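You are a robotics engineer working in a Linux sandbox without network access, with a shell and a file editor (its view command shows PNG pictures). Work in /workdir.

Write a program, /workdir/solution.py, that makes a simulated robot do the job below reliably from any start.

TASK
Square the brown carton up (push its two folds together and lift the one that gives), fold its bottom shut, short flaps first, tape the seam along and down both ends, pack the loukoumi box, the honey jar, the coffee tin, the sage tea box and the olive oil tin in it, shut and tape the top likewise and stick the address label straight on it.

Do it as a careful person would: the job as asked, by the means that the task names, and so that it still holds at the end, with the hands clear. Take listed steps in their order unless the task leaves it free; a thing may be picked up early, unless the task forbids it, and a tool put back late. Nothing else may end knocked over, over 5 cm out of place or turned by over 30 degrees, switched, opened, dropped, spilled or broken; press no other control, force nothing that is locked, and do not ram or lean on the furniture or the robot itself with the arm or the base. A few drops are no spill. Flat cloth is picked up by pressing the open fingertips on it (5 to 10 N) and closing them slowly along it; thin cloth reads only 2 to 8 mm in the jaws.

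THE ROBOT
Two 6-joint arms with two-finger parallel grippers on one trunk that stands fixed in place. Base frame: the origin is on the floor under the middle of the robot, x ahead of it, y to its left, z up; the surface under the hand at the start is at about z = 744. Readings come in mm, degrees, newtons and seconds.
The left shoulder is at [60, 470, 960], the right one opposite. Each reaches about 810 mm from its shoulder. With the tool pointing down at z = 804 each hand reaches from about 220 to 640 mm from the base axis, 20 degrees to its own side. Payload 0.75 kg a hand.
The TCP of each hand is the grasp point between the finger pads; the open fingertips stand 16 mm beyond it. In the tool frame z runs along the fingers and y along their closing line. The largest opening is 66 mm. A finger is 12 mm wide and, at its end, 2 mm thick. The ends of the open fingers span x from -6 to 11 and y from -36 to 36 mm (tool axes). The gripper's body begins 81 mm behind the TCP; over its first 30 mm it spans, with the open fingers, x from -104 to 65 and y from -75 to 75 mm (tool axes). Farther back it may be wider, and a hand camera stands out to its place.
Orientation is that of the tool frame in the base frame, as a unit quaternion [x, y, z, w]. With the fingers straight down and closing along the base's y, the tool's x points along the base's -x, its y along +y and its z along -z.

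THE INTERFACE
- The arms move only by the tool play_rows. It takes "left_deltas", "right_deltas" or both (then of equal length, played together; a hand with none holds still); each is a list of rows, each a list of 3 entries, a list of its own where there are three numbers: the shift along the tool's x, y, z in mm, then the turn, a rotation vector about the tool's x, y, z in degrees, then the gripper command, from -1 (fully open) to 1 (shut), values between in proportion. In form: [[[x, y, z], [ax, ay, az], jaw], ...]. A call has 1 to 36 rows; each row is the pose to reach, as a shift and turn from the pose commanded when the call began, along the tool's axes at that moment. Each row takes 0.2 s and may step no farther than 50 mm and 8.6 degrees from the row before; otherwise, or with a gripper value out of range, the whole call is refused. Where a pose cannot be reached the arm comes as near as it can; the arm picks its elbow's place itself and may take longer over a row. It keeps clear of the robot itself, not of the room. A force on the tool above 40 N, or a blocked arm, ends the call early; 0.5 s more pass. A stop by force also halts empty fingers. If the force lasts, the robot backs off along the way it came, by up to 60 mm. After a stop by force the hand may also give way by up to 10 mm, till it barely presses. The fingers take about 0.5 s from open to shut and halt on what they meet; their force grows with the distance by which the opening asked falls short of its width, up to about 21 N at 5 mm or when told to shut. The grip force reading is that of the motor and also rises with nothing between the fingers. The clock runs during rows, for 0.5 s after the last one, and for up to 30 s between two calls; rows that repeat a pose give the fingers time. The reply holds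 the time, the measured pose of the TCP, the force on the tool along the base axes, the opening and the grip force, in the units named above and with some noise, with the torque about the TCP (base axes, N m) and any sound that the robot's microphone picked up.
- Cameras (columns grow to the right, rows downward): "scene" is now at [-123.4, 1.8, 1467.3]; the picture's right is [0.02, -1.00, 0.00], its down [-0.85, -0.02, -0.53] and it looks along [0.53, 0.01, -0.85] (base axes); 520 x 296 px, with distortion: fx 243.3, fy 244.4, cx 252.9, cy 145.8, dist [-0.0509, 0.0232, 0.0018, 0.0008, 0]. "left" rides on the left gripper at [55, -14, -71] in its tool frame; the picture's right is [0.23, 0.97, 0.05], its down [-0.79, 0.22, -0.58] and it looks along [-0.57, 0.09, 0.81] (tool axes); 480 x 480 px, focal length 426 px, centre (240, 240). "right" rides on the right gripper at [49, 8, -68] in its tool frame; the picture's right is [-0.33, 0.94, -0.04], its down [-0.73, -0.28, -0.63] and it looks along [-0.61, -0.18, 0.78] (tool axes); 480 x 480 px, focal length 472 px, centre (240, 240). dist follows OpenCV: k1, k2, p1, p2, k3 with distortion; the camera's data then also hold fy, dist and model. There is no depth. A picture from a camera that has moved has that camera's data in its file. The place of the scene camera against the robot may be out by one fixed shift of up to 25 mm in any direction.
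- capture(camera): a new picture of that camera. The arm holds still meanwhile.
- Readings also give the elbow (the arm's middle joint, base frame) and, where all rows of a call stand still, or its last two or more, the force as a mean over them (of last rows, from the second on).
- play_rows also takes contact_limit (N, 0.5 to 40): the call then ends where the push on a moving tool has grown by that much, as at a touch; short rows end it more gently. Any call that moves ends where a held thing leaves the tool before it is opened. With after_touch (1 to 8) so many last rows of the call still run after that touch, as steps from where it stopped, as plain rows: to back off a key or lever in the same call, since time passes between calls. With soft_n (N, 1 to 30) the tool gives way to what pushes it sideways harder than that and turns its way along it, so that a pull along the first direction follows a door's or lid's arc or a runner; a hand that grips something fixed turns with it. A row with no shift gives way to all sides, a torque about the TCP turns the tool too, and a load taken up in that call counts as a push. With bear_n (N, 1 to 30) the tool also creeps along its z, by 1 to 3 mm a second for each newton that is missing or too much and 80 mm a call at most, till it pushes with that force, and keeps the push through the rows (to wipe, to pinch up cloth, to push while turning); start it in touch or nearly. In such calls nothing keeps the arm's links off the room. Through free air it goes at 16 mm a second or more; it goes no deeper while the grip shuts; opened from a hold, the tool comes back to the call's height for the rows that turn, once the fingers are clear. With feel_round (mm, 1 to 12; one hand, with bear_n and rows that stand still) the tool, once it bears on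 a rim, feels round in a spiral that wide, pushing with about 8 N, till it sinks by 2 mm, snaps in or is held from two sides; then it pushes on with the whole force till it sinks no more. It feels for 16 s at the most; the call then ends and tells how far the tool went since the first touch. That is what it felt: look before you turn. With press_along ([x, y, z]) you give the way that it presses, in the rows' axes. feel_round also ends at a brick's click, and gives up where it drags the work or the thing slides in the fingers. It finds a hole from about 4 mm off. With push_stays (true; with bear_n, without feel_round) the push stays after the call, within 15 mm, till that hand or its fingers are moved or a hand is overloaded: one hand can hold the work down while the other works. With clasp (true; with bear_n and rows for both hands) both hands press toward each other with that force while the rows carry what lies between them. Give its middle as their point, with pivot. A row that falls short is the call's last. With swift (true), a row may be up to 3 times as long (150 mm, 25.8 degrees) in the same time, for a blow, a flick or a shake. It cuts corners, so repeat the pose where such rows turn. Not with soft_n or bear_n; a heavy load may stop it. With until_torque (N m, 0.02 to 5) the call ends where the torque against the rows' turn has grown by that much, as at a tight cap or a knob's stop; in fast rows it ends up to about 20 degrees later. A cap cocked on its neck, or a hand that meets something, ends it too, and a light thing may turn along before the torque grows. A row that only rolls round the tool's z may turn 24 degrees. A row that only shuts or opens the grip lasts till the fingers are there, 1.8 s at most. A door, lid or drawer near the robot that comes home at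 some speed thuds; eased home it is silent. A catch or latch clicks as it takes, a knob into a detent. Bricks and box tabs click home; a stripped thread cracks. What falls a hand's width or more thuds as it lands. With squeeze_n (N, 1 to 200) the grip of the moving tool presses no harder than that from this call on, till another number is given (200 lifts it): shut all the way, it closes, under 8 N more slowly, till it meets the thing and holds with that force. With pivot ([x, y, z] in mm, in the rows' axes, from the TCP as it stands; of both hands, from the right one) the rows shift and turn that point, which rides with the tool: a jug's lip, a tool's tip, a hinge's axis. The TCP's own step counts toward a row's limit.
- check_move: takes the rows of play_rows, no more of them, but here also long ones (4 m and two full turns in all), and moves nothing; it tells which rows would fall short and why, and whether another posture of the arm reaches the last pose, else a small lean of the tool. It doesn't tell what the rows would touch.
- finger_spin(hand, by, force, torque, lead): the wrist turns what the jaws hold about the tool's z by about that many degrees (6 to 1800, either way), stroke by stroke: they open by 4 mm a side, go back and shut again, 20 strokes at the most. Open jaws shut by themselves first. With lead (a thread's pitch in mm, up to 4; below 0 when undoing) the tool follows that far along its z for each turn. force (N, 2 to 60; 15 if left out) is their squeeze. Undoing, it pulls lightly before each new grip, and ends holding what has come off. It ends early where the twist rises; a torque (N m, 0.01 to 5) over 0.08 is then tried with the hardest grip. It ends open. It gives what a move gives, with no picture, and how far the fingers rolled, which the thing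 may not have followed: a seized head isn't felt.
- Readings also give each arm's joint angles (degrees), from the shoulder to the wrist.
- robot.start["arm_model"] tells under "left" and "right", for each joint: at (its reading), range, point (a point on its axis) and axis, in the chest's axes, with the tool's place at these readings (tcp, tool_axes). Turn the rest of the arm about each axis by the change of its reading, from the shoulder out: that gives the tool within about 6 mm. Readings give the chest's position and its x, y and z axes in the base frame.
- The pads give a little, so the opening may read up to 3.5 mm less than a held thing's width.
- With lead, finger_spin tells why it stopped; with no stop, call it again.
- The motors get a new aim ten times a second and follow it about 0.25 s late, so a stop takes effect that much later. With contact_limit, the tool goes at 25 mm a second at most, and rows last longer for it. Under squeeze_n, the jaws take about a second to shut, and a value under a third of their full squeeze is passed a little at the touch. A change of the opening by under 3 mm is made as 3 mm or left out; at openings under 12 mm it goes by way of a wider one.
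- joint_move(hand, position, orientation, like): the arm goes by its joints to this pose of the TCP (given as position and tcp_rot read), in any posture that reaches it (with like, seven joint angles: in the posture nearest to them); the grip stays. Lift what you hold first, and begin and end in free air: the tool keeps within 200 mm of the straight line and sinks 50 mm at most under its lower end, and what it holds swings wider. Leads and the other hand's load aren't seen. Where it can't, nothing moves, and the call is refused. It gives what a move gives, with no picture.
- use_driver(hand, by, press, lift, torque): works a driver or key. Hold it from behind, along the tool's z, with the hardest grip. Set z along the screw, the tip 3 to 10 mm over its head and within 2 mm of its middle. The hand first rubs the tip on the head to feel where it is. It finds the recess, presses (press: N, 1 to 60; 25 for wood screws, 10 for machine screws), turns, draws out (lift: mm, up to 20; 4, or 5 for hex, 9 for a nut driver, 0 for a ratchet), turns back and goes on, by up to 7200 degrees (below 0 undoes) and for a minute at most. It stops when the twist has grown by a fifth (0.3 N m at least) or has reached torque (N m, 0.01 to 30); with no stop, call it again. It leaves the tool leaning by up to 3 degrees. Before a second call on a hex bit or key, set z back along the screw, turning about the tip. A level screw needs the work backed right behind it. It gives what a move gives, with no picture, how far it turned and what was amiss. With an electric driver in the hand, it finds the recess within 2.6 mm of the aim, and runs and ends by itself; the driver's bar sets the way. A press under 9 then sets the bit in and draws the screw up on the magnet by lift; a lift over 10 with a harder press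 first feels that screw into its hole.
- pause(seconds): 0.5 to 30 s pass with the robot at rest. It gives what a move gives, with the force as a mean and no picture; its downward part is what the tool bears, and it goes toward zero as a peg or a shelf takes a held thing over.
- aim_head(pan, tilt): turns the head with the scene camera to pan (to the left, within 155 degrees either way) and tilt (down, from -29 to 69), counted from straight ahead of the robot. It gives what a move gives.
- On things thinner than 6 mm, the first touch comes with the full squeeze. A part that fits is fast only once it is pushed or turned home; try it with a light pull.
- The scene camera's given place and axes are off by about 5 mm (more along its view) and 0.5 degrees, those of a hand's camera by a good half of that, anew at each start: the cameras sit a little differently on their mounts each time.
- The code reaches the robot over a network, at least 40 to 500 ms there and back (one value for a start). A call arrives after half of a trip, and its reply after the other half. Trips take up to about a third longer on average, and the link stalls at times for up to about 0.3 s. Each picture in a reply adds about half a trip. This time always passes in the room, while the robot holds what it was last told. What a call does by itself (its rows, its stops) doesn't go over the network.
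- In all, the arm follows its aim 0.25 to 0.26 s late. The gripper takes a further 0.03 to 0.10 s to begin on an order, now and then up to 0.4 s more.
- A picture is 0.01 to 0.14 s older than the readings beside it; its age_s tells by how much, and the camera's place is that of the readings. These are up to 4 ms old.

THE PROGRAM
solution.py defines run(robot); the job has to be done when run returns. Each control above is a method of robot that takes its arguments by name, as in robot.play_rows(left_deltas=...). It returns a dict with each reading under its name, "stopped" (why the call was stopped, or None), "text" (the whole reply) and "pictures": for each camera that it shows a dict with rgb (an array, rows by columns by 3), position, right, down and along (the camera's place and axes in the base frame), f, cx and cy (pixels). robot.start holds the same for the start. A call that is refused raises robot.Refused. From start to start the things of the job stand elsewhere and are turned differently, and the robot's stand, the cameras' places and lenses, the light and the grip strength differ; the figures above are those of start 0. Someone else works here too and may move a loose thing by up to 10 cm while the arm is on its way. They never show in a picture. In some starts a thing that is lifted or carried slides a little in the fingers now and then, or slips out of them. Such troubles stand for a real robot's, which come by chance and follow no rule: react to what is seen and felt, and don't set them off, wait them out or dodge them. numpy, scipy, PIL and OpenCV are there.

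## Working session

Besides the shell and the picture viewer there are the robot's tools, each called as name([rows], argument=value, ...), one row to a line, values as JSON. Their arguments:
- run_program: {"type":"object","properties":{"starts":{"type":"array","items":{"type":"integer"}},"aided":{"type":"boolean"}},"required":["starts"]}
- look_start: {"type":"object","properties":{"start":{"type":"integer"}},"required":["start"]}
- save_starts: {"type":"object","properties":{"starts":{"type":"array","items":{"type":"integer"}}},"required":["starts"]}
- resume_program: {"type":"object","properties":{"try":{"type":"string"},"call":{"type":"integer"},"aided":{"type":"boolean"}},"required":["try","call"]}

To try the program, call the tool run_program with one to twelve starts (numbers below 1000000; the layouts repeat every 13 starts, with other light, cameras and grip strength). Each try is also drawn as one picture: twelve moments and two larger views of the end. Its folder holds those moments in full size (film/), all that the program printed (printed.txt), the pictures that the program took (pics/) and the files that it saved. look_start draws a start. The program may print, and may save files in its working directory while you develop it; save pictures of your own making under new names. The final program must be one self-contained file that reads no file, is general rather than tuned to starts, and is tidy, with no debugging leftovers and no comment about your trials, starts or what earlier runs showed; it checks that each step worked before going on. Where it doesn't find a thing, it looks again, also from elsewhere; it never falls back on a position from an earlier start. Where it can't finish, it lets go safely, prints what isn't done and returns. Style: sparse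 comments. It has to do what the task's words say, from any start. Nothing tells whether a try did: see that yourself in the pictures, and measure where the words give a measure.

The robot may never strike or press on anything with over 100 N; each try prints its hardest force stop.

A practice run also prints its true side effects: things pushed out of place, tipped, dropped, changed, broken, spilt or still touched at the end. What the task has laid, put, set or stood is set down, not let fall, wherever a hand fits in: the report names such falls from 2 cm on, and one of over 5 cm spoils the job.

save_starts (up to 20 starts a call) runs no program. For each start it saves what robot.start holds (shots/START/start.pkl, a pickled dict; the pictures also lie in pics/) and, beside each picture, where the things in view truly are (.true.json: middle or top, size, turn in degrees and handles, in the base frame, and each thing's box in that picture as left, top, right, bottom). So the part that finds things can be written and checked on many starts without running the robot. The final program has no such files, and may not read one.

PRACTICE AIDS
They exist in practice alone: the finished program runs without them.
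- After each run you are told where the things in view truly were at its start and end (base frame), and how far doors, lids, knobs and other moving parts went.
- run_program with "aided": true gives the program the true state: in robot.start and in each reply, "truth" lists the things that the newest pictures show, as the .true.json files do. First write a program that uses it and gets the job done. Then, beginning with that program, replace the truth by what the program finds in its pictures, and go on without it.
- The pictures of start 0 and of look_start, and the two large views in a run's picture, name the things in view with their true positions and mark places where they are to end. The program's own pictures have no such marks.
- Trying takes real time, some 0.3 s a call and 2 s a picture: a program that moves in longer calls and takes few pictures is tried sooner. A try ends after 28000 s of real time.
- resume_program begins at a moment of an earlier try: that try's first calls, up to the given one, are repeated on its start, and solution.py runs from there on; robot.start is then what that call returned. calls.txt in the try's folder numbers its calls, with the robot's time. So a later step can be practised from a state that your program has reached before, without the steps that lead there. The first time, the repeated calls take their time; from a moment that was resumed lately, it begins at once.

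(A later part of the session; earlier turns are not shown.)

View /workdir/v/a.png

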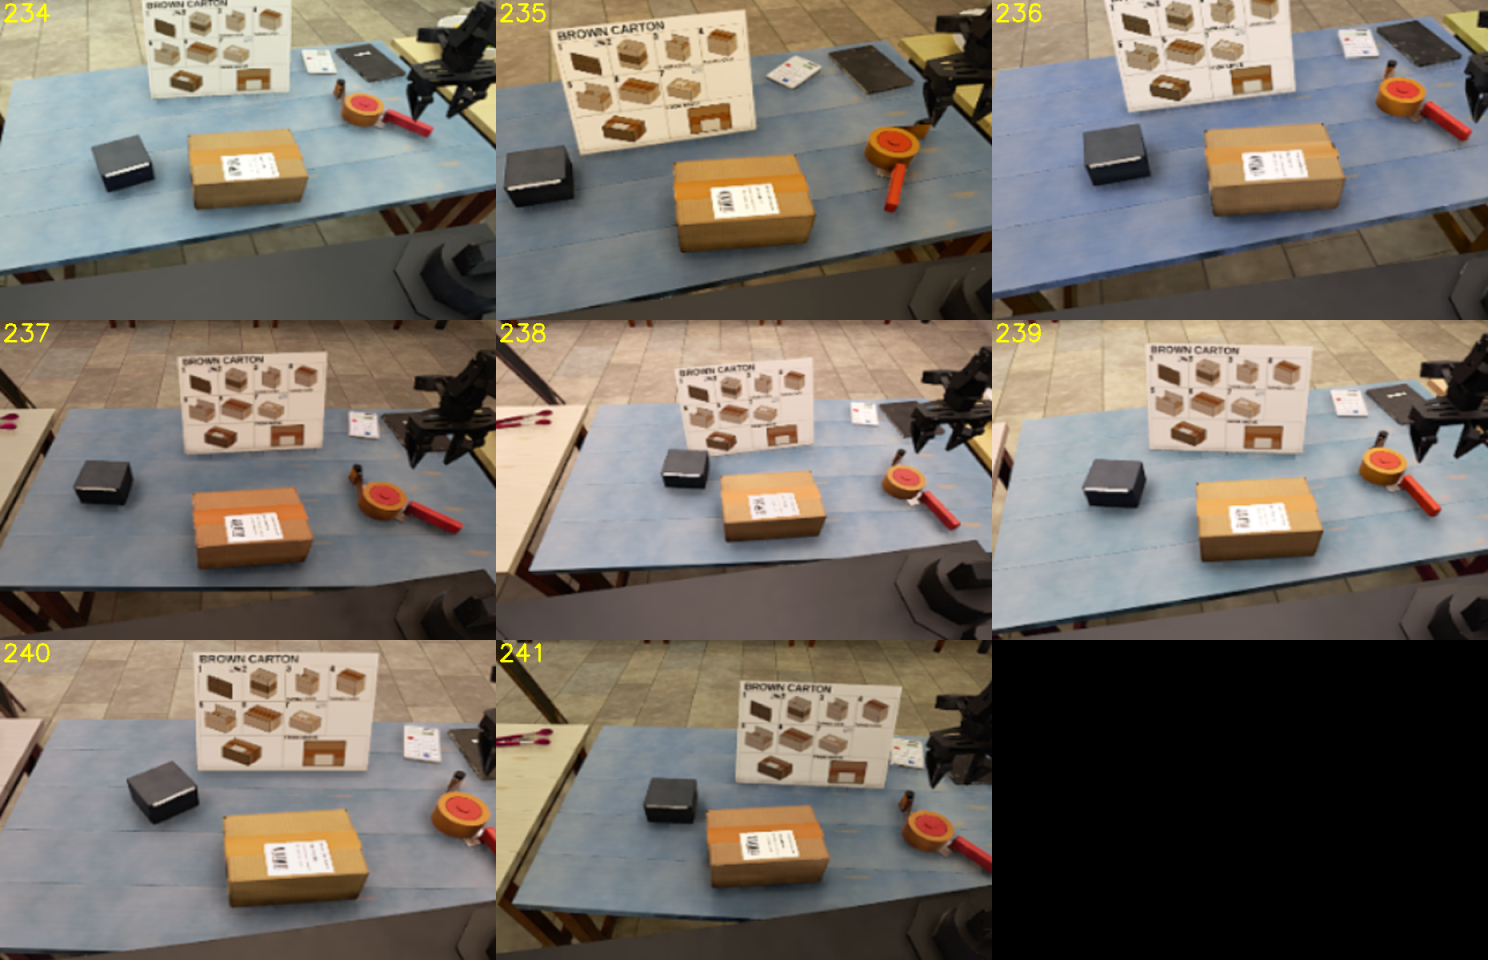

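run_program(starts=[242,243,244,245,246,247,248,249])

```text
start 242: the program ran to its end; ended at 1520 s after 637 calls; force stops 0; side effects: none; picture: runs/148_start242/film.png
truly, at the start (base frame, mm): brown carton middle [445.0, -183.0, 733.0], turned -87.0 degrees; loukoumi box middle [338.0, 90.0, 748.0], turned -1.0 degrees; brown carton inside top [401.0, -185.0, 814.0], turned -87.0 degrees; honey jar middle [553.0, 243.0, 764.0], turned 12.0 degrees; coffee tin middle [425.0, 229.0, 766.0], turned 162.0 degrees; sage tea box middle [333.0, 235.0, 766.0], turned -49.0 degrees; olive oil tin middle [420.0, 41.0, 766.0], turned 59.0 degrees; address label middle [539.0, 100.0, 806.0], turned -82.0 degrees; brown carton left bottom flap middle [356.0, -147.0, 739.0], turned to 0.0 degrees (shut 90.0, open 0.0); brown carton front bottom flap middle [354.0, -187.0, 733.0], turned to 0.0 degrees (shut 90.0, open 0.0); brown carton left wall middle [444.0, -143.0, 739.0], turned to 2.0 degrees (shut 90.0, open 0.0); brown carton left top flap middle [531.0, -139.0, 739.0], turned to 0.0 degrees (shut 90.0, open 0.0); brown carton back bottom flap middle [362.0, -347.0, 742.0], turned to 0.0 degrees (shut 90.0, open 0.0); wind shield middle [540.0, 729.0, 778.0], turned -5.0 degrees; brown carton front top flap middle [537.0, -179.0, 733.0], turned to 0.0 degrees (shut 90.0, open 0.0); notched rail middle [536.0, 693.0, 764.0], turned -5.0 degrees
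truly, at the end (base frame, mm): address label middle [357.0, -170.0, 836.0], turned 176.0 degrees; brown carton right wall middle [384.0, -294.0, 783.0], turned to 89.5 degrees (shut 90.0, open 0.0); red tape gun middle [352.0, -635.0, 760.0], turned 8.0 degrees; brown carton back top flap middle [351.0, -170.0, 834.0], turned to 90.2 degrees (shut 90.0, open 0.0); brown carton front top flap middle [433.0, -175.0, 834.0], turned to 90.2 degrees (shut 90.0, open 0.0); notched rail middle [533.0, 657.0, 764.0], turned -5.0 degrees; brown carton back wall middle [311.0, -167.0, 783.0], turned to 90.5 degrees (shut 90.0, open 0.0); notched rail middle [536.0, 693.0, 764.0], turned -5.0 degrees; wind shield middle [540.0, 729.0, 778.0], turned -5.0 degrees; slotted rack middle [536.0, 693.0, 741.0], turned -5.0 degrees; brown carton left top flap middle [398.0, -91.0, 830.0], turned to 89.9 degrees (shut 90.0, open 0.0)
truly, parts that move: brown carton left bottom flap turns from 90 (shut) to 0 (open) degrees: 0 at the start, 0 to 117.8 on the way, 89.7 at the end; brown carton front bottom flap turns from 90 (shut) to 0 (open) degrees: 0 at the start, -4.8 to 90.3 on the way, 90 at the end; brown carton left wall turns from 90 (shut) to 0 (open) degrees: 2 at the start, 2 to 99.6 on the way, 89.5 at the end; brown carton left top flap turns from 90 (shut) to 0 (open) degrees: 0 at the start, 0 to 99.2 on the way, 89.9 at the end; brown carton back bottom flap turns from 90 (shut) to 0 (open) degrees: 0 at the start, -12 to 90.3 on the way, 90 at the end; brown carton front top flap turns from 90 (shut) to 0 (open) degrees: 0 at the start, -1.5 to 90.3 on the way, 90.2 at the end; brown carton back wall turns from 90 (shut) to 0 (open) degrees: 178 at the start, 80.4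 to 178 on the way, 90.5 at the end; brown carton back top flap turns from 90 (shut) to 0 (open) degrees: 0 at the start, -9.1 to 90.3 on the way, 90.2 at the end

start 243: the program ran to its end; ended at 1444 s after 642 calls; force stops 0; side effects: none; picture: runs/148_start243/film.png
truly, at the start (base frame, mm): loukoumi box middle [318.0, 124.0, 748.0], turned -92.0 degrees; brown carton inside top [375.0, -139.0, 814.0], turned -124.0 degrees; honey jar middle [311.0, 305.0, 764.0], turned -83.0 degrees; coffee tin middle [536.0, 244.0, 764.0], turned 155.0 degrees; sage tea box middle [414.0, 277.0, 767.0], turned 136.0 degrees; olive oil tin middle [404.0, 88.0, 764.0], turned -55.0 degrees; address label middle [573.0, 97.0, 805.0], turned -100.0 degrees; brown carton front bottom flap middle [336.0, -113.0, 732.0], turned to 0.0 degrees (shut 90.0, open 0.0); brown carton left bottom flap middle [362.0, -81.0, 739.0], turned to 0.0 degrees (shut 90.0, open 0.0); brown carton left wall middle [435.0, -130.0, 739.0], turned to 2.0 degrees (shut 90.0, open 0.0); brown carton back bottom flap middle [248.0, -246.0, 742.0], turned to 0.0 degrees (shut 90.0, open 0.0); brown carton back wall middle [324.0, -296.0, 742.0], turned to 178.0 degrees (shut 90.0, open 0.0); brown carton left top flap middle [508.0, -178.0, 739.0], turned to 0.0 degrees (shut 90.0, open 0.0); brown carton front top flap middle [489.0, -214.0, 732.0], turned to 0.0 degrees (shut 90.0, open 0.0); label feeder middle [599.0, 92.0, 768.0], turned -100.0 degrees; brown carton back top flap middle [400.0, -347.0, 742.0], turned to 0.0 degrees (shut 90.0, open 0.0)
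truly, at the end (base frame, mm): address label middle [355.0, -173.0, 835.0], turned 177.0 degrees; red tape gun middle [433.0, -577.0, 759.0], turned 53.0 degrees; brown carton right wall middle [384.0, -296.0, 783.0], turned to 89.6 degrees (shut 90.0, open 0.0); brown carton back top flap middle [350.0, -172.0, 833.0], turned to 90.3 degrees (shut 90.0, open 0.0); brown carton front top flap middle [432.0, -176.0, 833.0], turned to 90.2 degrees (shut 90.0, open 0.0); brown carton back wall middle [309.0, -170.0, 783.0], turned to 90.4 degrees (shut 90.0, open 0.0); notched rail middle [487.0, 734.0, 762.0], turned -6.0 degrees; notched rail middle [491.0, 769.0, 762.0], turned -6.0 degrees; brown carton left top flap middle [396.0, -93.0, 829.0], turned to 90.0 degrees (shut 90.0, open 0.0)
truly, parts that move: brown carton front bottom flap turns from 90 (shut) to 0 (open) degrees: 0 at the start, -4.4 to 90.3 on the way, 90 at the end; brown carton left bottom flap turns from 90 (shut) to 0 (open) degrees: 0 at the start, 0 to 115.8 on the way, 89.7 at the end; brown carton left wall turns from 90 (shut) to 0 (open) degrees: 2 at the start, 2 to 105.6 on the way, 89.6 at the end; brown carton back bottom flap turns from 90 (shut) to 0 (open) degrees: 0 at the start, -12.4 to 90.3 on the way, 90 at the end; brown carton back wall turns from 90 (shut) to 0 (open) degrees: 178 at the start, 74.4 to 178 on the way, 90.4 at the end; brown carton left top flap turns from 90 (shut) to 0 (open) degrees: 0 at the start, 0 to 99.1 on the way, 90 at the end; brown carton front top flap turns from 90 (shut) to 0 (open) degrees: 0 at the start, -1.9 to 90.3 on the way, 90.2 at the end; brown carton back top flap turns from 90 (shut) to 0 (open) degrees: 0 at the start, -11.2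 to 90.3 on the way, 90.3 at the end
Once more, as the honey jar has moved.

start 244: the program ran to its end; ended at 1270 s after 512 calls; force stops 0; side effects: none; picture: runs/148_start244/film.png
truly, at the start (base frame, mm): brown carton middle [498.0, -147.0, 745.0], turned -95.0 degrees; loukoumi box middle [347.0, 160.0, 761.0], turned 122.0 degrees; brown carton inside top [454.0, -144.0, 827.0], turned -95.0 degrees; honey jar middle [489.0, 50.0, 773.0], turned -56.0 degrees; coffee tin middle [473.0, 127.0, 780.0], turned 110.0 degrees; sage tea box middle [418.0, 274.0, 780.0], turned 180.0 degrees; olive oil tin middle [611.0, 225.0, 780.0], turned -10.0 degrees; address label middle [663.0, 129.0, 818.0], turned -106.0 degrees; brown carton left bottom flap middle [415.0, -100.0, 752.0], turned to 0.0 degrees (shut 90.0, open 0.0); brown carton front bottom flap middle [407.0, -139.0, 745.0], turned to 0.0 degrees (shut 90.0, open 0.0); brown carton back bottom flap middle [393.0, -299.0, 754.0], turned to 0.0 degrees (shut 90.0, open 0.0); brown carton left wall middle [502.0, -107.0, 752.0], turned to 2.0 degrees (shut 90.0, open 0.0); brown carton back wall middle [484.0, -307.0, 754.0], turned to 178.0 degrees (shut 90.0, open 0.0); label feeder middle [688.0, 122.0, 781.0], turned -106.0 degrees
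truly, at the end (base frame, mm): brown carton middle [412.0, -222.0, 795.0], turned 86.0 degrees; loukoumi box middle [387.0, 34.0, 796.0], turned 67.0 degrees; honey jar middle [489.0, 50.0, 773.0], turned -56.0 degrees; coffee tin middle [473.0, 127.0, 780.0], turned 110.0 degrees; sage tea box middle [418.0, 274.0, 780.0], turned 180.0 degrees; olive oil tin middle [611.0, 225.0, 780.0], turned -10.0 degrees; address label middle [663.0, 129.0, 818.0], turned -106.0 degrees; brown carton left top flap middle [487.0, -346.0, 883.0], turned to -1.4 degrees (shut 90.0, open 0.0); brown carton front top flap middle [413.0, -222.0, 887.0], turned to 0.6 degrees (shut 90.0, open 0.0); brown carton left wall middle [487.0, -345.0, 795.0], turned to 87.6 degrees (shut 90.0, open 0.0); notched rail middle [383.0, 711.0, 777.0], turned -26.0 degrees; notched rail middle [400.0, 744.0, 777.0], turned -26.0 degrees; red tape gun middle [575.0, -522.0, 772.0], turned -10.0 degrees; brown carton back top flap middle [575.0, -225.0, 887.0], turned to 1.4 degrees (shut 90.0, open 0.0); slotted rack middle [400.0, 744.0, 753.0], turned -26.0 degrees; wind shield middle [416.0, 777.0, 791.0], turned -26.0 degrees
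truly, parts that move: brown carton left bottom flap turns from 90 (shut) to 0 (open) degrees: 0 at the start, 0 to 117.9 on the way, 89.9 at the end; brown carton front bottom flap turns from 90 (shut) to 0 (open) degrees: 0 at the start, -4 to 90.3 on the way, 90.2 at the end; brown carton back bottom flap turns from 90 (shut) to 0 (open) degrees: 0 at the start, -6.7 to 90.3 on the way, 90.2 at the end; brown carton left wall turns from 90 (shut) to 0 (open) degrees: 2 at the start, 2 to 99.8 on the way, 87.6 at the end; brown carton back wall turns from 90 (shut) to 0 (open) degrees: 178 at the start, 80.2 to 178 on the way, 92.4 at the end; brown carton back top flap turns from 90 (shut) to 0 (open) degrees: 0 at the start, -12 to 1.6 on the way, 1.4 at the end; brown carton left top flap turns from 90 (shut) to 0 (open) degrees: 0 at the start, -1.4 to 0 on the way, -1.4 at the end; brown carton front top flap turns from 90 (shut) to 0 (open) degrees: 0 at the start, 0 to 6.2 on the way, 0.6 at the end
Once more, as a move ended early (stopped in row 9 (right hand): the held thing left the tool).
Once more, as the loukoumi box is not to be seen.
Once more, as the loukoumi box is not to be seen.
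Once more, as the loukoumi box is not to be seen.
Once more, as the loukoumi box is not to be seen.
Stopped, as the loukoumi box has moved. Not done: packing, shutting and taping its top, taping the top's other end, sticking the label on straight.

start 245: the program ran to its end; ended at 1587 s after 678 calls; force stops 0; side effects: none; picture: runs/148_start245/film.png
truly, at the start (base frame, mm): brown carton middle [495.0, -64.0, 741.0], turned -96.0 degrees; loukoumi box middle [436.0, 376.0, 756.0], turned 146.0 degrees; brown carton inside top [451.0, -60.0, 823.0], turned -96.0 degrees; honey jar middle [338.0, 278.0, 772.0], turned 80.0 degrees; coffee tin middle [572.0, 84.0, 777.0], turned -65.0 degrees; sage tea box middle [361.0, 137.0, 774.0], turned -27.0 degrees; olive oil tin middle [457.0, 148.0, 777.0], turned -100.0 degrees; address label middle [563.0, 202.0, 815.0], turned -79.0 degrees; brown carton front bottom flap middle [404.0, -55.0, 741.0], turned to 0.0 degrees (shut 90.0, open 0.0); brown carton left bottom flap middle [412.0, -15.0, 748.0], turned to 0.0 degrees (shut 90.0, open 0.0); brown carton back bottom flap middle [387.0, -214.0, 751.0], turned to 0.0 degrees (shut 90.0, open 0.0); brown carton left wall middle [499.0, -25.0, 748.0], turned to 2.0 degrees (shut 90.0, open 0.0); brown carton back wall middle [478.0, -223.0, 751.0], turned to 178.0 degrees (shut 90.0, open 0.0); label feeder middle [589.0, 207.0, 777.0], turned -79.0 degrees; brown carton left top flap middle [586.0, -34.0, 748.0], turned to 0.0 degrees (shut 90.0, open 0.0); brown carton front top flap middle [586.0, -74.0, 741.0], turned to 0.0 degrees (shut 90.0, open 0.0)
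truly, at the end (base frame, mm): address label middle [437.0, -94.0, 844.0], turned 177.0 degrees; notched rail middle [308.0, 753.0, 775.0], turned 64.0 degrees; brown carton right top flap middle [468.0, -177.0, 839.0], turned to 90.0 degrees (shut 90.0, open 0.0); red tape gun middle [625.0, -469.0, 768.0], turned -9.0 degrees; slotted rack middle [273.0, 770.0, 750.0], turned 64.0 degrees; brown carton back top flap middle [433.0, -97.0, 842.0], turned to 90.2 degrees (shut 90.0, open 0.0)
truly, parts that move: brown carton front bottom flap turns from 90 (shut) to 0 (open) degrees: 0 at the start, -3.2 to 90.3 on the way, 90 at the end; brown carton left bottom flap turns from 90 (shut) to 0 (open) degrees: 0 at the start, 0 to 117.1 on the way, 89.7 at the end; brown carton back bottom flap turns from 90 (shut) to 0 (open) degrees: 0 at the start, -2.9 to 90.3 on the way, 90.2 at the end; brown carton left wall turns from 90 (shut) to 0 (open) degrees: 2 at the start, 2 to 99.3 on the way, 87.6 at the end; brown carton back wall turns from 90 (shut) to 0 (open) degrees: 178 at the start, 80.7 to 178 on the way, 92.4 at the end; brown carton left top flap turns from 90 (shut) to 0 (open) degrees: 0 at the start, -1.2 to 99.5 on the way, 90 at the end; brown carton front top flap turns from 90 (shut) to 0 (open) degrees: 0 at the start, -1.6 to 90.3 on the way, 90.2 at the end; brown carton back top flap turns from 90 (shut) to 0 (open) degrees: 0 at the start, -1.9 to 90.3 on the way, 90.2 at the end
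Once more, as the honey jar has moved.

start 246: the program ran to its end; ended at 597 s after 215 calls; force stops 0; side effects: none; picture: runs/148_start246/film.png
truly, at the start (base frame, mm): brown carton middle [449.0, -65.0, 738.0], turned -79.0 degrees; loukoumi box middle [324.0, 170.0, 754.0], turned -137.0 degrees; brown carton inside top [405.0, -74.0, 820.0], turned -79.0 degrees; honey jar middle [502.0, 300.0, 768.0], turned -70.0 degrees; coffee tin middle [301.0, 334.0, 771.0], turned -174.0 degrees; sage tea box middle [430.0, 264.0, 772.0], turned -172.0 degrees; olive oil tin middle [426.0, 141.0, 771.0], turned 178.0 degrees; address label middle [566.0, 154.0, 812.0], turned -87.0 degrees; brown carton left bottom flap middle [355.0, -43.0, 745.0], turned to 0.0 degrees (shut 90.0, open 0.0); brown carton front bottom flap middle [359.0, -83.0, 738.0], turned to 0.0 degrees (shut 90.0, open 0.0); brown carton left wall middle [441.0, -26.0, 745.0], turned to 2.0 degrees (shut 90.0, open 0.0); brown carton left top flap middle [527.0, -9.0, 745.0], turned to 0.0 degrees (shut 90.0, open 0.0); brown carton back bottom flap middle [391.0, -240.0, 748.0], turned to 0.0 degrees (shut 90.0, open 0.0); brown carton front top flap middle [538.0, -47.0, 738.0], turned to 0.0 degrees (shut 90.0, open 0.0); brown carton back wall middle [480.0, -222.0, 748.0], turned to 178.0 degrees (shut 90.0, open 0.0); label feeder middle [592.0, 155.0, 774.0], turned -87.0 degrees
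truly, at the end (base frame, mm): brown carton middle [393.0, -160.0, 868.0], turned -83.0 degrees; loukoumi box middle [324.0, 170.0, 754.0], turned -137.0 degrees; brown carton inside top [475.0, -150.0, 913.0], turned -83.0 degrees; honey jar middle [502.0, 300.0, 768.0], turned -70.0 degrees; coffee tin middle [301.0, 334.0, 771.0], turned -174.0 degrees; sage tea box middle [430.0, 264.0, 772.0], turned -172.0 degrees; olive oil tin middle [426.0, 141.0, 771.0], turned 178.0 degrees; address label middle [566.0, 154.0, 812.0], turned -87.0 degrees; brown carton right wall middle [491.0, -274.0, 868.0], turned to 87.6 degrees (shut 90.0, open 0.0); brown carton right bottom flap middle [487.0, -233.0, 916.0], turned to 88.8 degrees (shut 90.0, open 0.0); brown carton front bottom flap middle [423.0, -157.0, 947.0], turned to 46.2 degrees (shut 90.0, open 0.0); notched rail middle [351.0, 726.0, 768.0], turned 10.0 degrees; brown carton right top flap middle [490.0, -274.0, 781.0], turned to -0.0 degrees (shut 90.0, open 0.0); red tape gun middle [576.0, -539.0, 765.0], turned 52.0 degrees; brown carton back bottom flap middle [524.0, -150.0, 943.0], turned to 53.0 degrees (shut 90.0, open 0.0); notched rail middle [371.0, 776.0, 768.0], turned 10.0 degrees
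truly, parts that move: brown carton left bottom flap turns from 90 (shut) to 0 (open) degrees: 0 at the start, 0 to 117 on the way, 88.7 at the end; brown carton front bottom flap turns from 90 (shut) to 0 (open) degrees: 0 at the start, -3.8 to 90.3 on the way, 46.2 at the end; brown carton left wall turns from 90 (shut) to 0 (open) degrees: 2 at the start, 2 to 100 on the way, 87.6 at the end; brown carton left top flap turns from 90 (shut) to 0 (open) degrees: 0 at the start, 0 to 0 on the way, 0 at the end; brown carton back bottom flap turns from 90 (shut) to 0 (open) degrees: 0 at the start, -2.7 to 90.3 on the way, 53 at the end; brown carton front top flap turns from 90 (shut) to 0 (open) degrees: 0 at the start, 0 to 5.9 on the way, 0.8 at the end; brown carton back wall turns from 90 (shut) to 0 (open) degrees: 178 at the start, 80 to 178 on the way, 92.4 at the end; brown carton back top flap turns from 90 (shut) to 0 (open) degrees: 0 at the start, -1.3 to 1.3 on the way, 1.3 at the end
Once more, as the carton has moved.
Once more, as the carton has moved.
Once more, as the carton has moved.
Once more, as the carton has moved.
Once more, as the carton has moved.
Stopped, as the carton has moved. Not done: shutting and taping its bottom, taping the bottom's other end, packing, shutting and taping its top, taping the top's other end, sticking the label on straight.

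start 247: the program ran to its end; ended at 1550 s after 648 calls; force stops 0; side effects: none; picture: runs/148_start247/film.png
truly, at the start (base frame, mm): brown carton middle [462.0, -140.0, 746.0], turned -81.0 degrees; loukoumi box middle [358.0, 102.0, 761.0], turned 27.0 degrees; brown carton inside top [418.0, -147.0, 828.0], turned -81.0 degrees; honey jar middle [561.0, 271.0, 775.0], turned -93.0 degrees; coffee tin middle [426.0, 236.0, 782.0], turned 5.0 degrees; sage tea box middle [335.0, 230.0, 779.0], turned -167.0 degrees; olive oil tin middle [671.0, 144.0, 782.0], turned -80.0 degrees; address label middle [486.0, 102.0, 819.0], turned -76.0 degrees; brown carton left bottom flap middle [370.0, -115.0, 753.0], turned to 0.0 degrees (shut 90.0, open 0.0); brown carton front bottom flap middle [372.0, -155.0, 746.0], turned to 0.0 degrees (shut 90.0, open 0.0); brown carton left wall middle [456.0, -101.0, 753.0], turned to 2.0 degrees (shut 90.0, open 0.0); brown carton left top flap middle [542.0, -87.0, 753.0], turned to 0.0 degrees (shut 90.0, open 0.0); brown carton back bottom flap middle [398.0, -313.0, 756.0], turned to 0.0 degrees (shut 90.0, open 0.0); brown carton front top flap middle [552.0, -126.0, 746.0], turned to 0.0 degrees (shut 90.0, open 0.0); brown carton back wall middle [488.0, -298.0, 756.0], turned to 178.0 degrees (shut 90.0, open 0.0); label feeder middle [511.0, 108.0, 782.0], turned -76.0 degrees
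truly, at the end (base frame, mm): address label middle [402.0, -167.0, 849.0], turned 177.0 degrees; brown carton right wall middle [432.0, -290.0, 797.0], turned to 89.5 degrees (shut 90.0, open 0.0); brown carton back top flap middle [398.0, -166.0, 847.0], turned to 90.2 degrees (shut 90.0, open 0.0); notched rail middle [433.0, 683.0, 746.0], turned 3.0 degrees; notched rail middle [430.0, 743.0, 776.0], turned 3.0 degrees; brown carton front top flap middle [481.0, -170.0, 847.0], turned to 90.2 degrees (shut 90.0, open 0.0); brown carton back wall middle [358.0, -164.0, 797.0], turned to 90.5 degrees (shut 90.0, open 0.0); slotted rack middle [387.0, 761.0, 754.0], turned 2.0 degrees; wind shield middle [386.0, 796.0, 790.0], turned 2.0 degrees; red tape gun middle [621.0, -586.0, 773.0], turned 40.0 degrees
truly, parts that move: brown carton left bottom flap turns from 90 (shut) to 0 (open) degrees: 0 at the start, 0 to 118 on the way, 89.9 at the end; brown carton front bottom flap turns from 90 (shut) to 0 (open) degrees: 0 at the start, -3.1 to 90.3 on the way, 90.2 at the end; brown carton left wall turns from 90 (shut) to 0 (open) degrees: 2 at the start, 2 to 106.1 on the way, 89.5 at the end; brown carton left top flap turns from 90 (shut) to 0 (open) degrees: 0 at the start, 0 to 99.8 on the way, 89.9 at the end; brown carton back bottom flap turns from 90 (shut) to 0 (open) degrees: 0 at the start, -2.9 to 90.3 on the way, 90.2 at the end; brown carton front top flap turns from 90 (shut) to 0 (open) degrees: 0 at the start, -0.9 to 90.3 on the way, 90.2 at the end; brown carton back wall turns from 90 (shut) to 0 (open) degrees: 178 at the start, 73.9 to 178 on the way, 90.5 at the end; brown carton back top flap turns from 90 (shut) to 0 (open) degrees: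 0 at the start, -5.3 to 90.3 on the way, 90.2 at the end
Once more, as the sage tea box has moved.

start 248: the program ran to its end; ended at 1601 s after 662 calls; force stops 0; side effects: none; picture: runs/148_start248/film.png
truly, at the start (base frame, mm): brown carton middle [457.0, -129.0, 734.0], turned -91.0 degrees; loukoumi box middle [330.0, 147.0, 750.0], turned -108.0 degrees; brown carton inside top [412.0, -129.0, 816.0], turned -91.0 degrees; honey jar middle [419.0, 130.0, 764.0], turned -179.0 degrees; coffee tin middle [550.0, 115.0, 766.0], turned -69.0 degrees; sage tea box middle [400.0, 317.0, 768.0], turned -157.0 degrees; olive oil tin middle [270.0, 275.0, 766.0], turned 2.0 degrees; address label middle [519.0, 220.0, 808.0], turned -86.0 degrees; label feeder middle [545.0, 222.0, 770.0], turned -86.0 degrees; brown carton left bottom flap middle [370.0, -88.0, 741.0], turned to 0.0 degrees (shut 90.0, open 0.0); brown carton front bottom flap middle [365.0, -128.0, 734.0], turned to 0.0 degrees (shut 90.0, open 0.0); brown carton left wall middle [458.0, -89.0, 741.0], turned to 2.0 degrees (shut 90.0, open 0.0); brown carton back bottom flap middle [363.0, -288.0, 744.0], turned to 0.0 degrees (shut 90.0, open 0.0); brown carton left top flap middle [545.0, -91.0, 741.0], turned to 0.0 degrees (shut 90.0, open 0.0); brown carton back wall middle [454.0, -289.0, 744.0], turned to 178.0 degrees (shut 90.0, open 0.0); brown carton front top flap middle [548.0, -131.0, 734.0], turned to 0.0 degrees (shut 90.0, open 0.0)
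truly, at the end (base frame, mm): address label middle [356.0, -145.0, 837.0], turned 176.0 degrees; red tape gun middle [484.0, -535.0, 761.0], turned -33.0 degrees; notched rail middle [350.0, 729.0, 767.0], turned -42.0 degrees; notched rail middle [375.0, 757.0, 767.0], turned -42.0 degrees; brown carton back top flap middle [352.0, -144.0, 835.0], turned to 90.2 degrees (shut 90.0, open 0.0); brown carton front top flap middle [434.0, -150.0, 835.0], turned to 90.2 degrees (shut 90.0, open 0.0); wind shield middle [401.0, 785.0, 782.0], turned -42.0 degrees; slotted rack middle [375.0, 757.0, 743.0], turned -42.0 degrees; brown carton back wall middle [311.0, -141.0, 785.0], turned to 90.4 degrees (shut 90.0, open 0.0); label feeder middle [545.0, 222.0, 770.0], turned -86.0 degrees
truly, parts that move: brown carton left bottom flap turns from 90 (shut) to 0 (open) degrees: 0 at the start, 0 to 115.5 on the way, 89.7 at the end; brown carton front bottom flap turns from 90 (shut) to 0 (open) degrees: 0 at the start, -3.8 to 90.3 on the way, 90 at the end; brown carton left wall turns from 90 (shut) to 0 (open) degrees: 2 at the start, 2 to 99.5 on the way, 89.6 at the end; brown carton back bottom flap turns from 90 (shut) to 0 (open) degrees: 0 at the start, -5.9 to 90.3 on the way, 90 at the end; brown carton left top flap turns from 90 (shut) to 0 (open) degrees: 0 at the start, 0 to 99.2 on the way, 90 at the end; brown carton back wall turns from 90 (shut) to 0 (open) degrees: 178 at the start, 80.5 to 178 on the way, 90.4 at the end; brown carton front top flap turns from 90 (shut) to 0 (open) degrees: 0 at the start, -2 to 90.3 on the way, 90.2 at the end; brown carton back top flap turns from 90 (shut) to 0 (open) degrees: 0 at the start, -12 to 90.3 on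 the way, 90.2 at the end
Once more, as the coffee tin has moved.

start 249: the program ran to its end; ended at 1528 s after 680 calls; force stops 0; side effects: none; picture: runs/148_start249/film.png
truly, at the start (base frame, mm): brown carton middle [428.0, -194.0, 745.0], turned -77.0 degrees; loukoumi box middle [449.0, 97.0, 759.0], turned 67.0 degrees; brown carton inside top [385.0, -204.0, 827.0], turned -77.0 degrees; honey jar middle [397.0, 288.0, 777.0], turned 61.0 degrees; coffee tin middle [449.0, 226.0, 778.0], turned 116.0 degrees; sage tea box middle [521.0, 30.0, 776.0], turned -22.0 degrees; olive oil tin middle [603.0, 247.0, 778.0], turned -44.0 degrees; address label middle [540.0, 130.0, 819.0], turned -85.0 degrees; wind shield middle [426.0, 755.0, 789.0], turned 6.0 degrees; notched rail middle [435.0, 735.0, 775.0], turned 4.0 degrees; notched rail middle [437.0, 700.0, 775.0], turned 4.0 degrees; slotted rack middle [430.0, 721.0, 753.0], turned 6.0 degrees; brown carton left bottom flap middle [334.0, -175.0, 752.0], turned to 0.0 degrees (shut 90.0, open 0.0); brown carton front bottom flap middle [339.0, -215.0, 745.0], turned to 0.0 degrees (shut 90.0, open 0.0); brown carton left wall middle [419.0, -155.0, 752.0], turned to 2.0 degrees (shut 90.0, open 0.0); battery middle [554.0, 859.0, 768.0], turned -137.0 degrees
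truly, at the end (base frame, mm): address label middle [425.0, -124.0, 848.0], turned 176.0 degrees; notched rail middle [437.0, 700.0, 775.0], turned 4.0 degrees; brown carton right top flap middle [455.0, -204.0, 843.0], turned to 90.0 degrees (shut 90.0, open 0.0); notched rail middle [435.0, 735.0, 775.0], turned 4.0 degrees; wind shield middle [426.0, 755.0, 789.0], turned 6.0 degrees; slotted rack middle [430.0, 721.0, 753.0], turned 6.0 degrees; brown carton back top flap middle [421.0, -124.0, 846.0], turned to 90.2 degrees (shut 90.0, open 0.0); red tape gun middle [638.0, -554.0, 773.0], turned 16.0 degrees; brown carton back wall middle [380.0, -121.0, 796.0], turned to 92.4 degrees (shut 90.0, open 0.0); brown carton front top flap middle [503.0, -122.0, 846.0], turned to 90.2 degrees (shut 90.0, open 0.0)
truly, parts that move: brown carton left bottom flap turns from 90 (shut) to 0 (open) degrees: 0 at the start, 0 to 118.7 on the way, 89.7 at the end; brown carton front bottom flap turns from 90 (shut) to 0 (open) degrees: 0 at the start, -3.8 to 90.3 on the way, 90 at the end; brown carton left wall turns from 90 (shut) to 0 (open) degrees: 2 at the start, 2 to 98.6 on the way, 87.6 at the end; brown carton back bottom flap turns from 90 (shut) to 0 (open) degrees: 0 at the start, -2 to 90.3 on the way, 90 at the end; brown carton left top flap turns from 90 (shut) to 0 (open) degrees: 0 at the start, 0 to 99.1 on the way, 89.9 at the end; brown carton back wall turns from 90 (shut) to 0 (open) degrees: 178 at the start, 81.4 to 178 on the way, 92.4 at the end; brown carton back top flap turns from 90 (shut) to 0 (open) degrees: 0 at the start, -4.5 to 90.3 on the way, 90.2 at the end; brown carton front top flap turns from 90 (shut) to 0 (open) degrees: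 0 at the start, -1.9 to 90.3 on the way, 90.2 at the end
Once more, as the honey jar has moved.
```

```bash
cd /workdir; cat refit.py; cat pp.py; python3 pp.py 148:246 l 130 216; cat src/pack.py
```

```text
from off import *
def loader(run,st):
    g=Job(NoRobot(st));P=rundir(f'{run}:{st}')+'/pics/'
    def ld(f,q0=None):
        d=json.load(open(f[:-3]+'json'));d['rgb']=cv2.imread(f)[:,:,::-1];h=f[:-4].split('_')[-1];arm=getattr(g,h,None)
        if arm:
            v=View(d);R=v.R@arm.mount[1].T;qs=postures(h,v.p-R@arm.mount[0],R)
            arm.q=max(qs,key=margin) if q0 is None else min(qs,key=lambda q:norm(wrap(q-q0)))
            arm.true_q=arm.q+joint_error(arm.trim,own_weight(h,arm.q))
        v=View(d,arm)
        if g.cameras: g.cameras.place([v]);balance(v,*g.tints[v.hand])
        v.free=clear_of_arms(v,g.arms)
        for a in g.arms: a.true_q=a.solve(vec(330,480*a.side,1040),DOWN)
        return v
    F=sorted(glob.glob(P+'*.png'))[3:28];Q=SURVEY['left']+SURVEY['right']+[None]
    for a in g.arms: a.true_q=a.solve(vec(330,480*a.side,1040),DOWN)
    V=[ld(f,q and vec(*q)) for f,q in zip(F,Q)];g.table=744.;g.tour=lambda:V;g.call=g.park=g.jump=lambda *a,**k:None
    try: g.survey()
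    except Exception as e: print('EX',e)
    return g,V,lambda n:ld(glob.glob(P+f'{n:03d}_*.png')[0])
if __name__=='__main__':
    g,V,ld=loader(138,220);TR=shot(220)[1];print(g.table)
    for k in GOODS: print(k,g.things[k].p,g.things[k].size,TR[k]['centre'],TR[k]['size'])
    t=g.things['coffee tin'];m=thing_model(t);ims=[im for im in (crop(v,m,200) for v in V) if im is not None][:12]
    for n in (405,428,454,478,500,522):
        v=ld(n);m=thing_model(t.at((358,28,t.p[2]),0));m.spread[:3]=6;fit([m],[v],(14,10,6,4,3));print(n,m.match,m.x);ims.append(crop(v,m,200))
    mont(ims,'v/a.png',6,1)
"""pp.py RUN:start cols scale n... : pictures of a final run by call number (no n: list)"""
import sys,cv2,numpy as np,os,glob,json
from mont import mont
from sheet import rundir
d=rundir(sys.argv[1]);F=sorted(glob.glob(d+'/pics/*.png'),key=lambda f:int(os.path.basename(f).split('_')[0]))[3:]
C=[l.split() for l in open(d+'/calls.txt') if l.split()[-1]=='capture'];P={int(c[0]):(f,float(c[1])) for c,f in zip(C,F)}
if sys.argv[2]=='l':
    print(*[f"{n}{f.split('_')[-1][0]}@{t:.0f}" for n,(f,t) in P.items() if int(sys.argv[3])<=n<=int(sys.argv[4])]);sys.exit()
ims=[]
for n in map(int,sys.argv[4:]):
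    n=min(P,key=lambda k:abs(k-n));f=P[n][0];im=cv2.imread(f);j=json.load(open(f[:-3]+'json'));R=np.column_stack([j[k] for k in('right','down','along')])
    if 'scene' not in f: im=np.rot90(im,int(np.round(np.degrees(np.arctan2(R[2,0],-R[2,1]))/90))).copy()
    else:
        q=(np.array(eval(os.environ.get('AT','[400,-150,850]')))-j['position'])@R;u=q[:2]/q[2]*j['f']+[j['cx'],j['cy']];w=int(j['f']*float(os.environ.get('Z',0.75)))
        im=cv2.resize(cv2.getRectSubPix(im.copy(),(w,w),tuple(u)),(480,480),interpolation=cv2.INTER_CUBIC)
    im=(255*(im/255.)**0.75).astype(np.uint8);cv2.putText(im,str(n),(3,26),0,1,(0,255,255),2);ims.append(im)
mont(ims,'/workdir/v/a.png',int(sys.argv[2]),float(sys.argv[3]))
130r@326 133s@333 140l@357 142r@361 146s@375 149s@385 156l@408 158r@412 162s@427 165s@439 171l@456 173r@461 176s@470 179s@482 186l@503 188r@508 192s@519 195s@531 202l@556 204r@560 208s@575 211s@585


# ---------------------------------------------------------------- packing

# Each thing's place in the carton (along, across), and the heading, tilt and sideways lean with which the hand fits in.
LAYOUT = {"loukoumi box": (75, 17, 78, 26, 18),
          "honey jar": (-72, -39, 230, 33, 0),
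          "coffee tin": (8, -40, 232, 32, 0),
          "sage tea box": (12, 36, 90, 27, 0),
          "olive oil tin": (-57, 37, 123, 27, 0)}


def grip(thing, tilt, toward, lean=0):
    """The way down to a grip near the thing's top; with a lean, the thing is turned into its place on one edge."""
    flat = turn_z(toward)
    M = rot(flat[:, 0], -lean)
    middle = thing.p + (np.abs(M @ flat)[2] - Z) @ thing.size / 2 * Z
    way = Way(middle + (thing.size[2] / 2 - 5 - 0.0022 * tilt ** 2) * M[:, 2], M @ leaning(tilt, toward))
    beside = Way(way.p + flat @ vec(-0.7 * lean, lean, 0), turn_z(-1.1 * lean) @ way.R)
    return [back(beside, 0, 75), back(beside, 0, 35 - 1.6 * lean), way]


def carrying(thing, there, tilt, start, turn, height, lean=0):
    """The path that takes a thing there, with its foot at this height between."""
    take, put = grip(thing, tilt, start), grip(there, tilt, start + turn, lean)
    a, b = take[-1].p, put[0].p
    level = a[2] + height - thing.p[2] + thing.size[2] / 2
    over = [Way(vec(*(a + t * (b - a))[:2], level), grip(there, tilt, start + t * turn, t * t * lean)[0].R)
            for t in np.linspace(0, 1, 7)]
    return take + over + put


def righting(thing, there, start, turn, tilt, roll):
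    """The path that takes a toppled thing whose top is toward the heading start, and stands it there."""
    def way(t, up):
        M = turn_z(start + t * turn) @ turn_y(-90 * t)
        return Way(thing.p + t * (there.p - thing.p) + up * Z + M @ vec(12, 0, max(0, 25 - thing.size[2] / 2)),
                   M @ leaning(tilt, 180, roll))

    over = [way(t, 105) for t in np.linspace(0, 1, 7)]
    return [way(0, up) for up in (90, 58, 0)] + over + [way(1, up) for up in (75, 35, 1)]


class Packing(Handling):
    def carry(self, arm, thing, plan, width, gape, release):
        (ways, q), boxes = plan, self.carton.boxes() + [thing.box()]
        self.park(self.other(arm), boxes)
        self.travel(arm, q[0], boxes, jaw_for(gape))
        self.check_carton()
        self.move(arm, ways[1], step=10, free=True)
        off = self.confirm(arm, thing)
        self.moved.add(thing.name)
        ways = [Way(w.p + off, w.R) for w in ways[:3]] + ways[3:]
        self.move(arm, back(ways[2], 0, 25), ways[2], step=9)
        self.grasp(arm, thing.name, width, 8, 10 if "box" in thing.name else 15)
        try:
            self.move(arm, *ways[3:-3], step=20, free=True)
            self.move(arm, ways[-3], step=12, free=True)
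            self.move(arm, *ways[-2:], step=9)
            expect(arm.width > width - 9, f"the {thing.name} has slipped out")
            expect(arm.p[2] < arm.aim.p[2] + 14, f"the {thing.name} does not go down")
        except Trouble:
            if arm.width > width - 9:
                k = min(range(3, len(ways) - 3), key=lambda k: norm(ways[k].p - arm.p))
                self.move(arm, *ways[k - (k == 3):1:-1], step=12)
            raise
        self.jaws(arm, jaw_for(release), squeeze_n=200)
        self.move(arm, back(ways[-1], 0, 35), ways[-3], ways[-4], step=14)

    def berth(self, thing):
        """The thing at its place in the carton, and the hand's tilt, heading and lean there."""
        c, (s, n, toward, tilt, lean) = self.carton, LAYOUT[thing.name]
        changes = grid((-4, 0, 4), (-8, -4, 0, 4, 8), (-8, -4, 0, 4, 8))
        floor = vec(*c.middle[:2], self.table + 6 + thing.size[2] / 2)
        kinds = [(thing.at(floor + c.R @ vec(s, 0, n + a), 0), tilt + d, c.yaw + toward + b, lean)
                 for a, b, d in changes]
        options = [[back(grip(*kind)[0], 0, up) for up in range(85, -76, -32)] for kind in kinds]
        ways, _ = self.choose(self.right, options, c.boxes(), min(66, thing.size[1] + 20),
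                              np.abs(changes) @ [0.4, 0.1, 0.1] * (1 + lean / 3), room=8, least=-8, mate=False)
        return kinds[options.index(ways)]

    def plan_packing(self, thing, there, tilt, toward, lean):
        options = [carrying(thing, there, tilt, start, (toward - start) % 360 - around, self.table + 205, lean)
                   for start in thing.yaw + np.arange(0, 360, 20 if thing.round else 180) for around in (0, 360)]
        return self.choose(self.right, options, [self.carton.boxes()] * 9 + [[]] * 4, 66, mate=False, room=8, least=3)

    def handovers(self, thing, berth):
        """Free places within both hands' reach from which the right hand can pack this thing."""
        spots, places = [], []
        for x, y in product(range(240, 560, 25), range(-150, 180, 25)):
            p = vec(x, y, thing.p[2] - 1)
            room = min(self.room_at(p), distance(p, self.carton.boxes()) - 45) - thing.size[0] / 2
            if room > 8:
                spots.append((max(norm(p - shoulder(hand)) for hand in SIDE) - 2 * min(room, 45), *p))
        for (cost, *p), yaw in product(sorted(spots)[:40], range(0, 180, 180 if thing.round else 20)):
            with suppress(Trouble):
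                self.plan_packing(thing.at(p, yaw), *berth)
                places.append((thing.at(p, yaw), 0.03 * cost - self.rating[0]))
            if len(places) > (8 if thing.round else 30):
                break
        return places

    def gaps_after(self, box, shift):
        """The gaps around a thing that is slid so far; none if it meets something on the way."""
        rims = np.vstack([box.rim(), box.rim() + 50 * Z]) + np.linspace(0 * shift, shift, 8)[:, None]
        gaps = distance(rims, self.obstacles() + self.carton.boxes())
        return np.minimum(gaps[-1], self.table_at(box.p + shift) - 30) * (gaps.min() >= min(gaps[0].min() - 3, 8))

    def push_out(self, thing):
        """Pushes a thing into the open, with two fingertips at its foot."""
        boxes, box, options, costs, plans = self.carton.boxes(), thing.box(), [], [], []
        for side, skew in product(range(0, 360, 45 if thing.round else 90), (0, -14, 14)):
            u, half = turn_z(thing.yaw + side + skew)[:, 0], thing.size[side // 90 % 2] / 2
            room, far = max((np.minimum(self.gaps_after(box, far * u), 35).mean() - far / 150, far)
                            for far in range(50, 131, 20))
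            tilts = (25, 40, 55) if thing.size[2] > half else (0, 12, 25, 45)
            for tilt, lean, roll in product(tilts, range(-30, 31, 10), (0, 180)) if room > 15 else ():
                options.append([tip_at(vec(*box.p[:2], self.table + 13 + up) + (s - half) * u,
                                       rot(u, lean) @ leaning(tilt, heading(u), roll))
                                for s, up in ((-20, 110), (-20, 50), (-16, 0), (far / 2, 0), (far, 0), (far - 20, 0),
                                              (-16, 0), (-20, 110))])
                costs.append(35 - room + 0.2 * abs(skew) + 0.05 * abs(lean))
        for arm in self.arms:
            with suppress(Trouble):
                plan = self.choose(arm, options, boxes, 22, np.array(costs), room=8, least=0, mate=False)
                plans.append((self.rating[0], arm, *plan))
        expect(plans, f"there is no way to fetch the {thing.name}")
        _, arm, ways, q = max(plans, key=lambda plan: plan[0])
        self.park(self.other(arm), boxes + [box])
        self.travel(arm, q[0], boxes + [box], jaw_for(22))
        self.check_thing(thing.name)
        self.moved.add(thing.name)
        self.move(arm, ways[1], step=10, free=True)
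        self.move(arm, *ways[2:], step=8)
        self.note(thing.at(thing.p + 2 * (ways[4].p - ways[3].p), thing.yaw))

    def bring_out(self, thing):
        plan = None
        with suppress(Trouble):
            plan = not thing.round and self.plan_drawing(thing)
        return self.draw_out(thing, *plan) if plan else self.push_out(thing)

    def plan_drawing(self, thing):
        box = thing.box()
        shift = max((far * turn_z(a)[:, 0] for a in range(0, 360, 15) for far in (20, 35, 50)),
                    key=lambda shift: self.gaps_after(box, shift).min())
        kinds, options = grid((0, 15, 30, 45), (0, 180), (-.7, -.4, .4, .7), (0, -12, 12), (0, -.55, .55)), []
        for tilt, turn, end, lean, aside in kinds:
            way = grip(thing, tilt, thing.yaw + turn)[2]
            off = box.R @ vec(end * box.half[0], aside * (33 - box.half[1]), 0)
            options.append([Way(way.p + off + t * shift + up * Z, rot(box.R[:, 0], lean) @ way.R)
                            for t, up in ((0, 75), (0, 50), (0, 25), (0, 0), (1, 2), (1, 75))])
        return shift, *self.choose(self.left, options, self.carton.boxes(), 66, np.abs(kinds) @ [0.02, 0, 3, 0.2, 3],
                                   room=8, least=-1.5, mate=False)

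    def draw_out(self, thing, shift, ways, q):
        """Takes a hemmed-in thing by one end and draws it along the table into the open."""
        arm, boxes, box = self.left, self.carton.boxes(), thing.box()
        self.park(self.right, boxes)
        self.travel(arm, q[0], boxes + [box], OPEN)
        self.check_thing(thing.name)
        self.move(arm, ways[2], step=10, free=True)
        self.move(arm, ways[3], step=8)
        self.grasp(arm, thing.name, thing.size[1], 8, 6)
        self.move(arm, ways[4], step=6)
        self.jaws(arm, OPEN, squeeze_n=200)
        self.move(arm, ways[5])
        self.things[thing.name] = thing.at(thing.p + shift, thing.yaw)
        self.confirm(arm, self.things[thing.name], 99)
        self.park(arm, boxes + [self.things[thing.name].box()])

    def bring_near(self, thing, berth):
        boxes, places, plans = self.carton.boxes(), self.handovers(thing, berth), []
        expect(places, f"there is no place from which to pack the {thing.name}")
        sides = [0] if thing.round or thing.size[0] > 60 else [0, 90]
        for arm, tilt, side, play in product(self.arms, (12, 28, 42, 56, 70), sides, (26, 11)):
            width = thing.size[0 if side else 1]
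            gape = min(width + play, 66)
            skews = [0] if thing.round or gape < width + 20 else [0, -20, 20]
            starts = list(product(thing.yaw + side + np.arange(0, 360, 15 if thing.round else 180), skews))
            ends = [(there, there.yaw + side + k, cost) for there, cost in places
                    for k in range(0, 360, 30 if thing.round else 180)]
            with suppress(Trouble):
                takes = [grip(thing, tilt, start + skew) for start, skew in starts]
                costs = np.array([0.4 * abs(skew) for _, skew in starts])
                start = sum(starts[takes.index(self.choose(arm, takes, boxes, gape, costs, 10, 1, False)[0])])
                merit = self.rating[0] - 0.1 * tilt + 0.3 * (gape - width)
                if all(merit > plan[0] for plan in plans):
                    paths = [carrying(thing, there, tilt, start, wrap(end - start), self.table + 100)
                             for there, end, _ in ends]
                    plan = self.choose(arm, paths, boxes, gape, np.array([e[2] for e in ends]), 10, 1, False)
                    plans.append((merit + self.rating[0], arm, plan, ends[paths.index(plan[0])][0], width, gape))
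        if not plans:
            return self.bring_out(thing)
        _, arm, plan, there, width, gape = max(plans, key=lambda p: p[0])
        self.carry(arm, thing, plan, width, gape, gape)
        self.moved.discard(self.note(there.at(there.p + Z, there.yaw)).name)
        self.park(self.left, boxes)

    def stand_again(self, thing, berth):
        boxes, side, plans = self.carton.boxes(), 90 * (thing.size[1] > thing.size[2]), []
        ends = [(there, there.yaw + side + k, cost) for there, cost in self.handovers(thing.upright(), berth)
                for k in range(0, 360, 30 if there.round else 180)]
        for arm, flip, tilt, roll in product(self.arms, (0, 180), (24, 34, 44, 54), (0, 180)):
            start = thing.yaw + flip
            paths = [righting(thing, there, start, wrap(end - start), tilt, roll) for there, end, _ in ends]
            with suppress(Trouble):
                plan = self.choose(arm, paths, boxes, 66, np.array([e[2] for e in ends]), 10, -3, False)
                merit = self.rating[0] - flip * (thing.name in CYLINDERS)
                plans.append((merit, arm, plan, ends[paths.index(plan[0])][0]))
        if not plans:
            return self.bring_out(thing)
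        _, arm, plan, there = max(plans, key=lambda p: p[0])
        self.carry(arm, thing, plan, thing.size[1], 66, 66)
        self.note(there.at(there.p + Z, there.yaw))

    def pack(self, name):
        """What the right hand can reach only at a stretch is brought nearer first."""
        for handled in range(6):
            thing = self.see_thing(name)
            del self.room[name]
            berth, plan = self.berth(thing.upright()), None
            if thing.toppled:
                self.stand_again(thing, berth)
                continue
            with suppress(Trouble):
                plan = self.plan_packing(thing, *berth)
            strained = self.rating[0] < -7 or any("force" in mishap for mishap in self.mishaps)
            if plan and (handled or self.lenience or not strained):
                return self.carry(self.right, thing, plan, thing.size[1], 66, thing.size[1] + 12)
            self.bring_near(thing, berth)
        raise Trouble(f"there is no way to pack the {name}")
```

save_starts(starts=[244,246])

```text
shots/244: start.pkl, pics/000_scene.true.json, pics/000_right.true.json, pics/000_left.true.json
shots/246: start.pkl, pics/000_scene.true.json, pics/000_right.true.json, pics/000_left.true.json
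```

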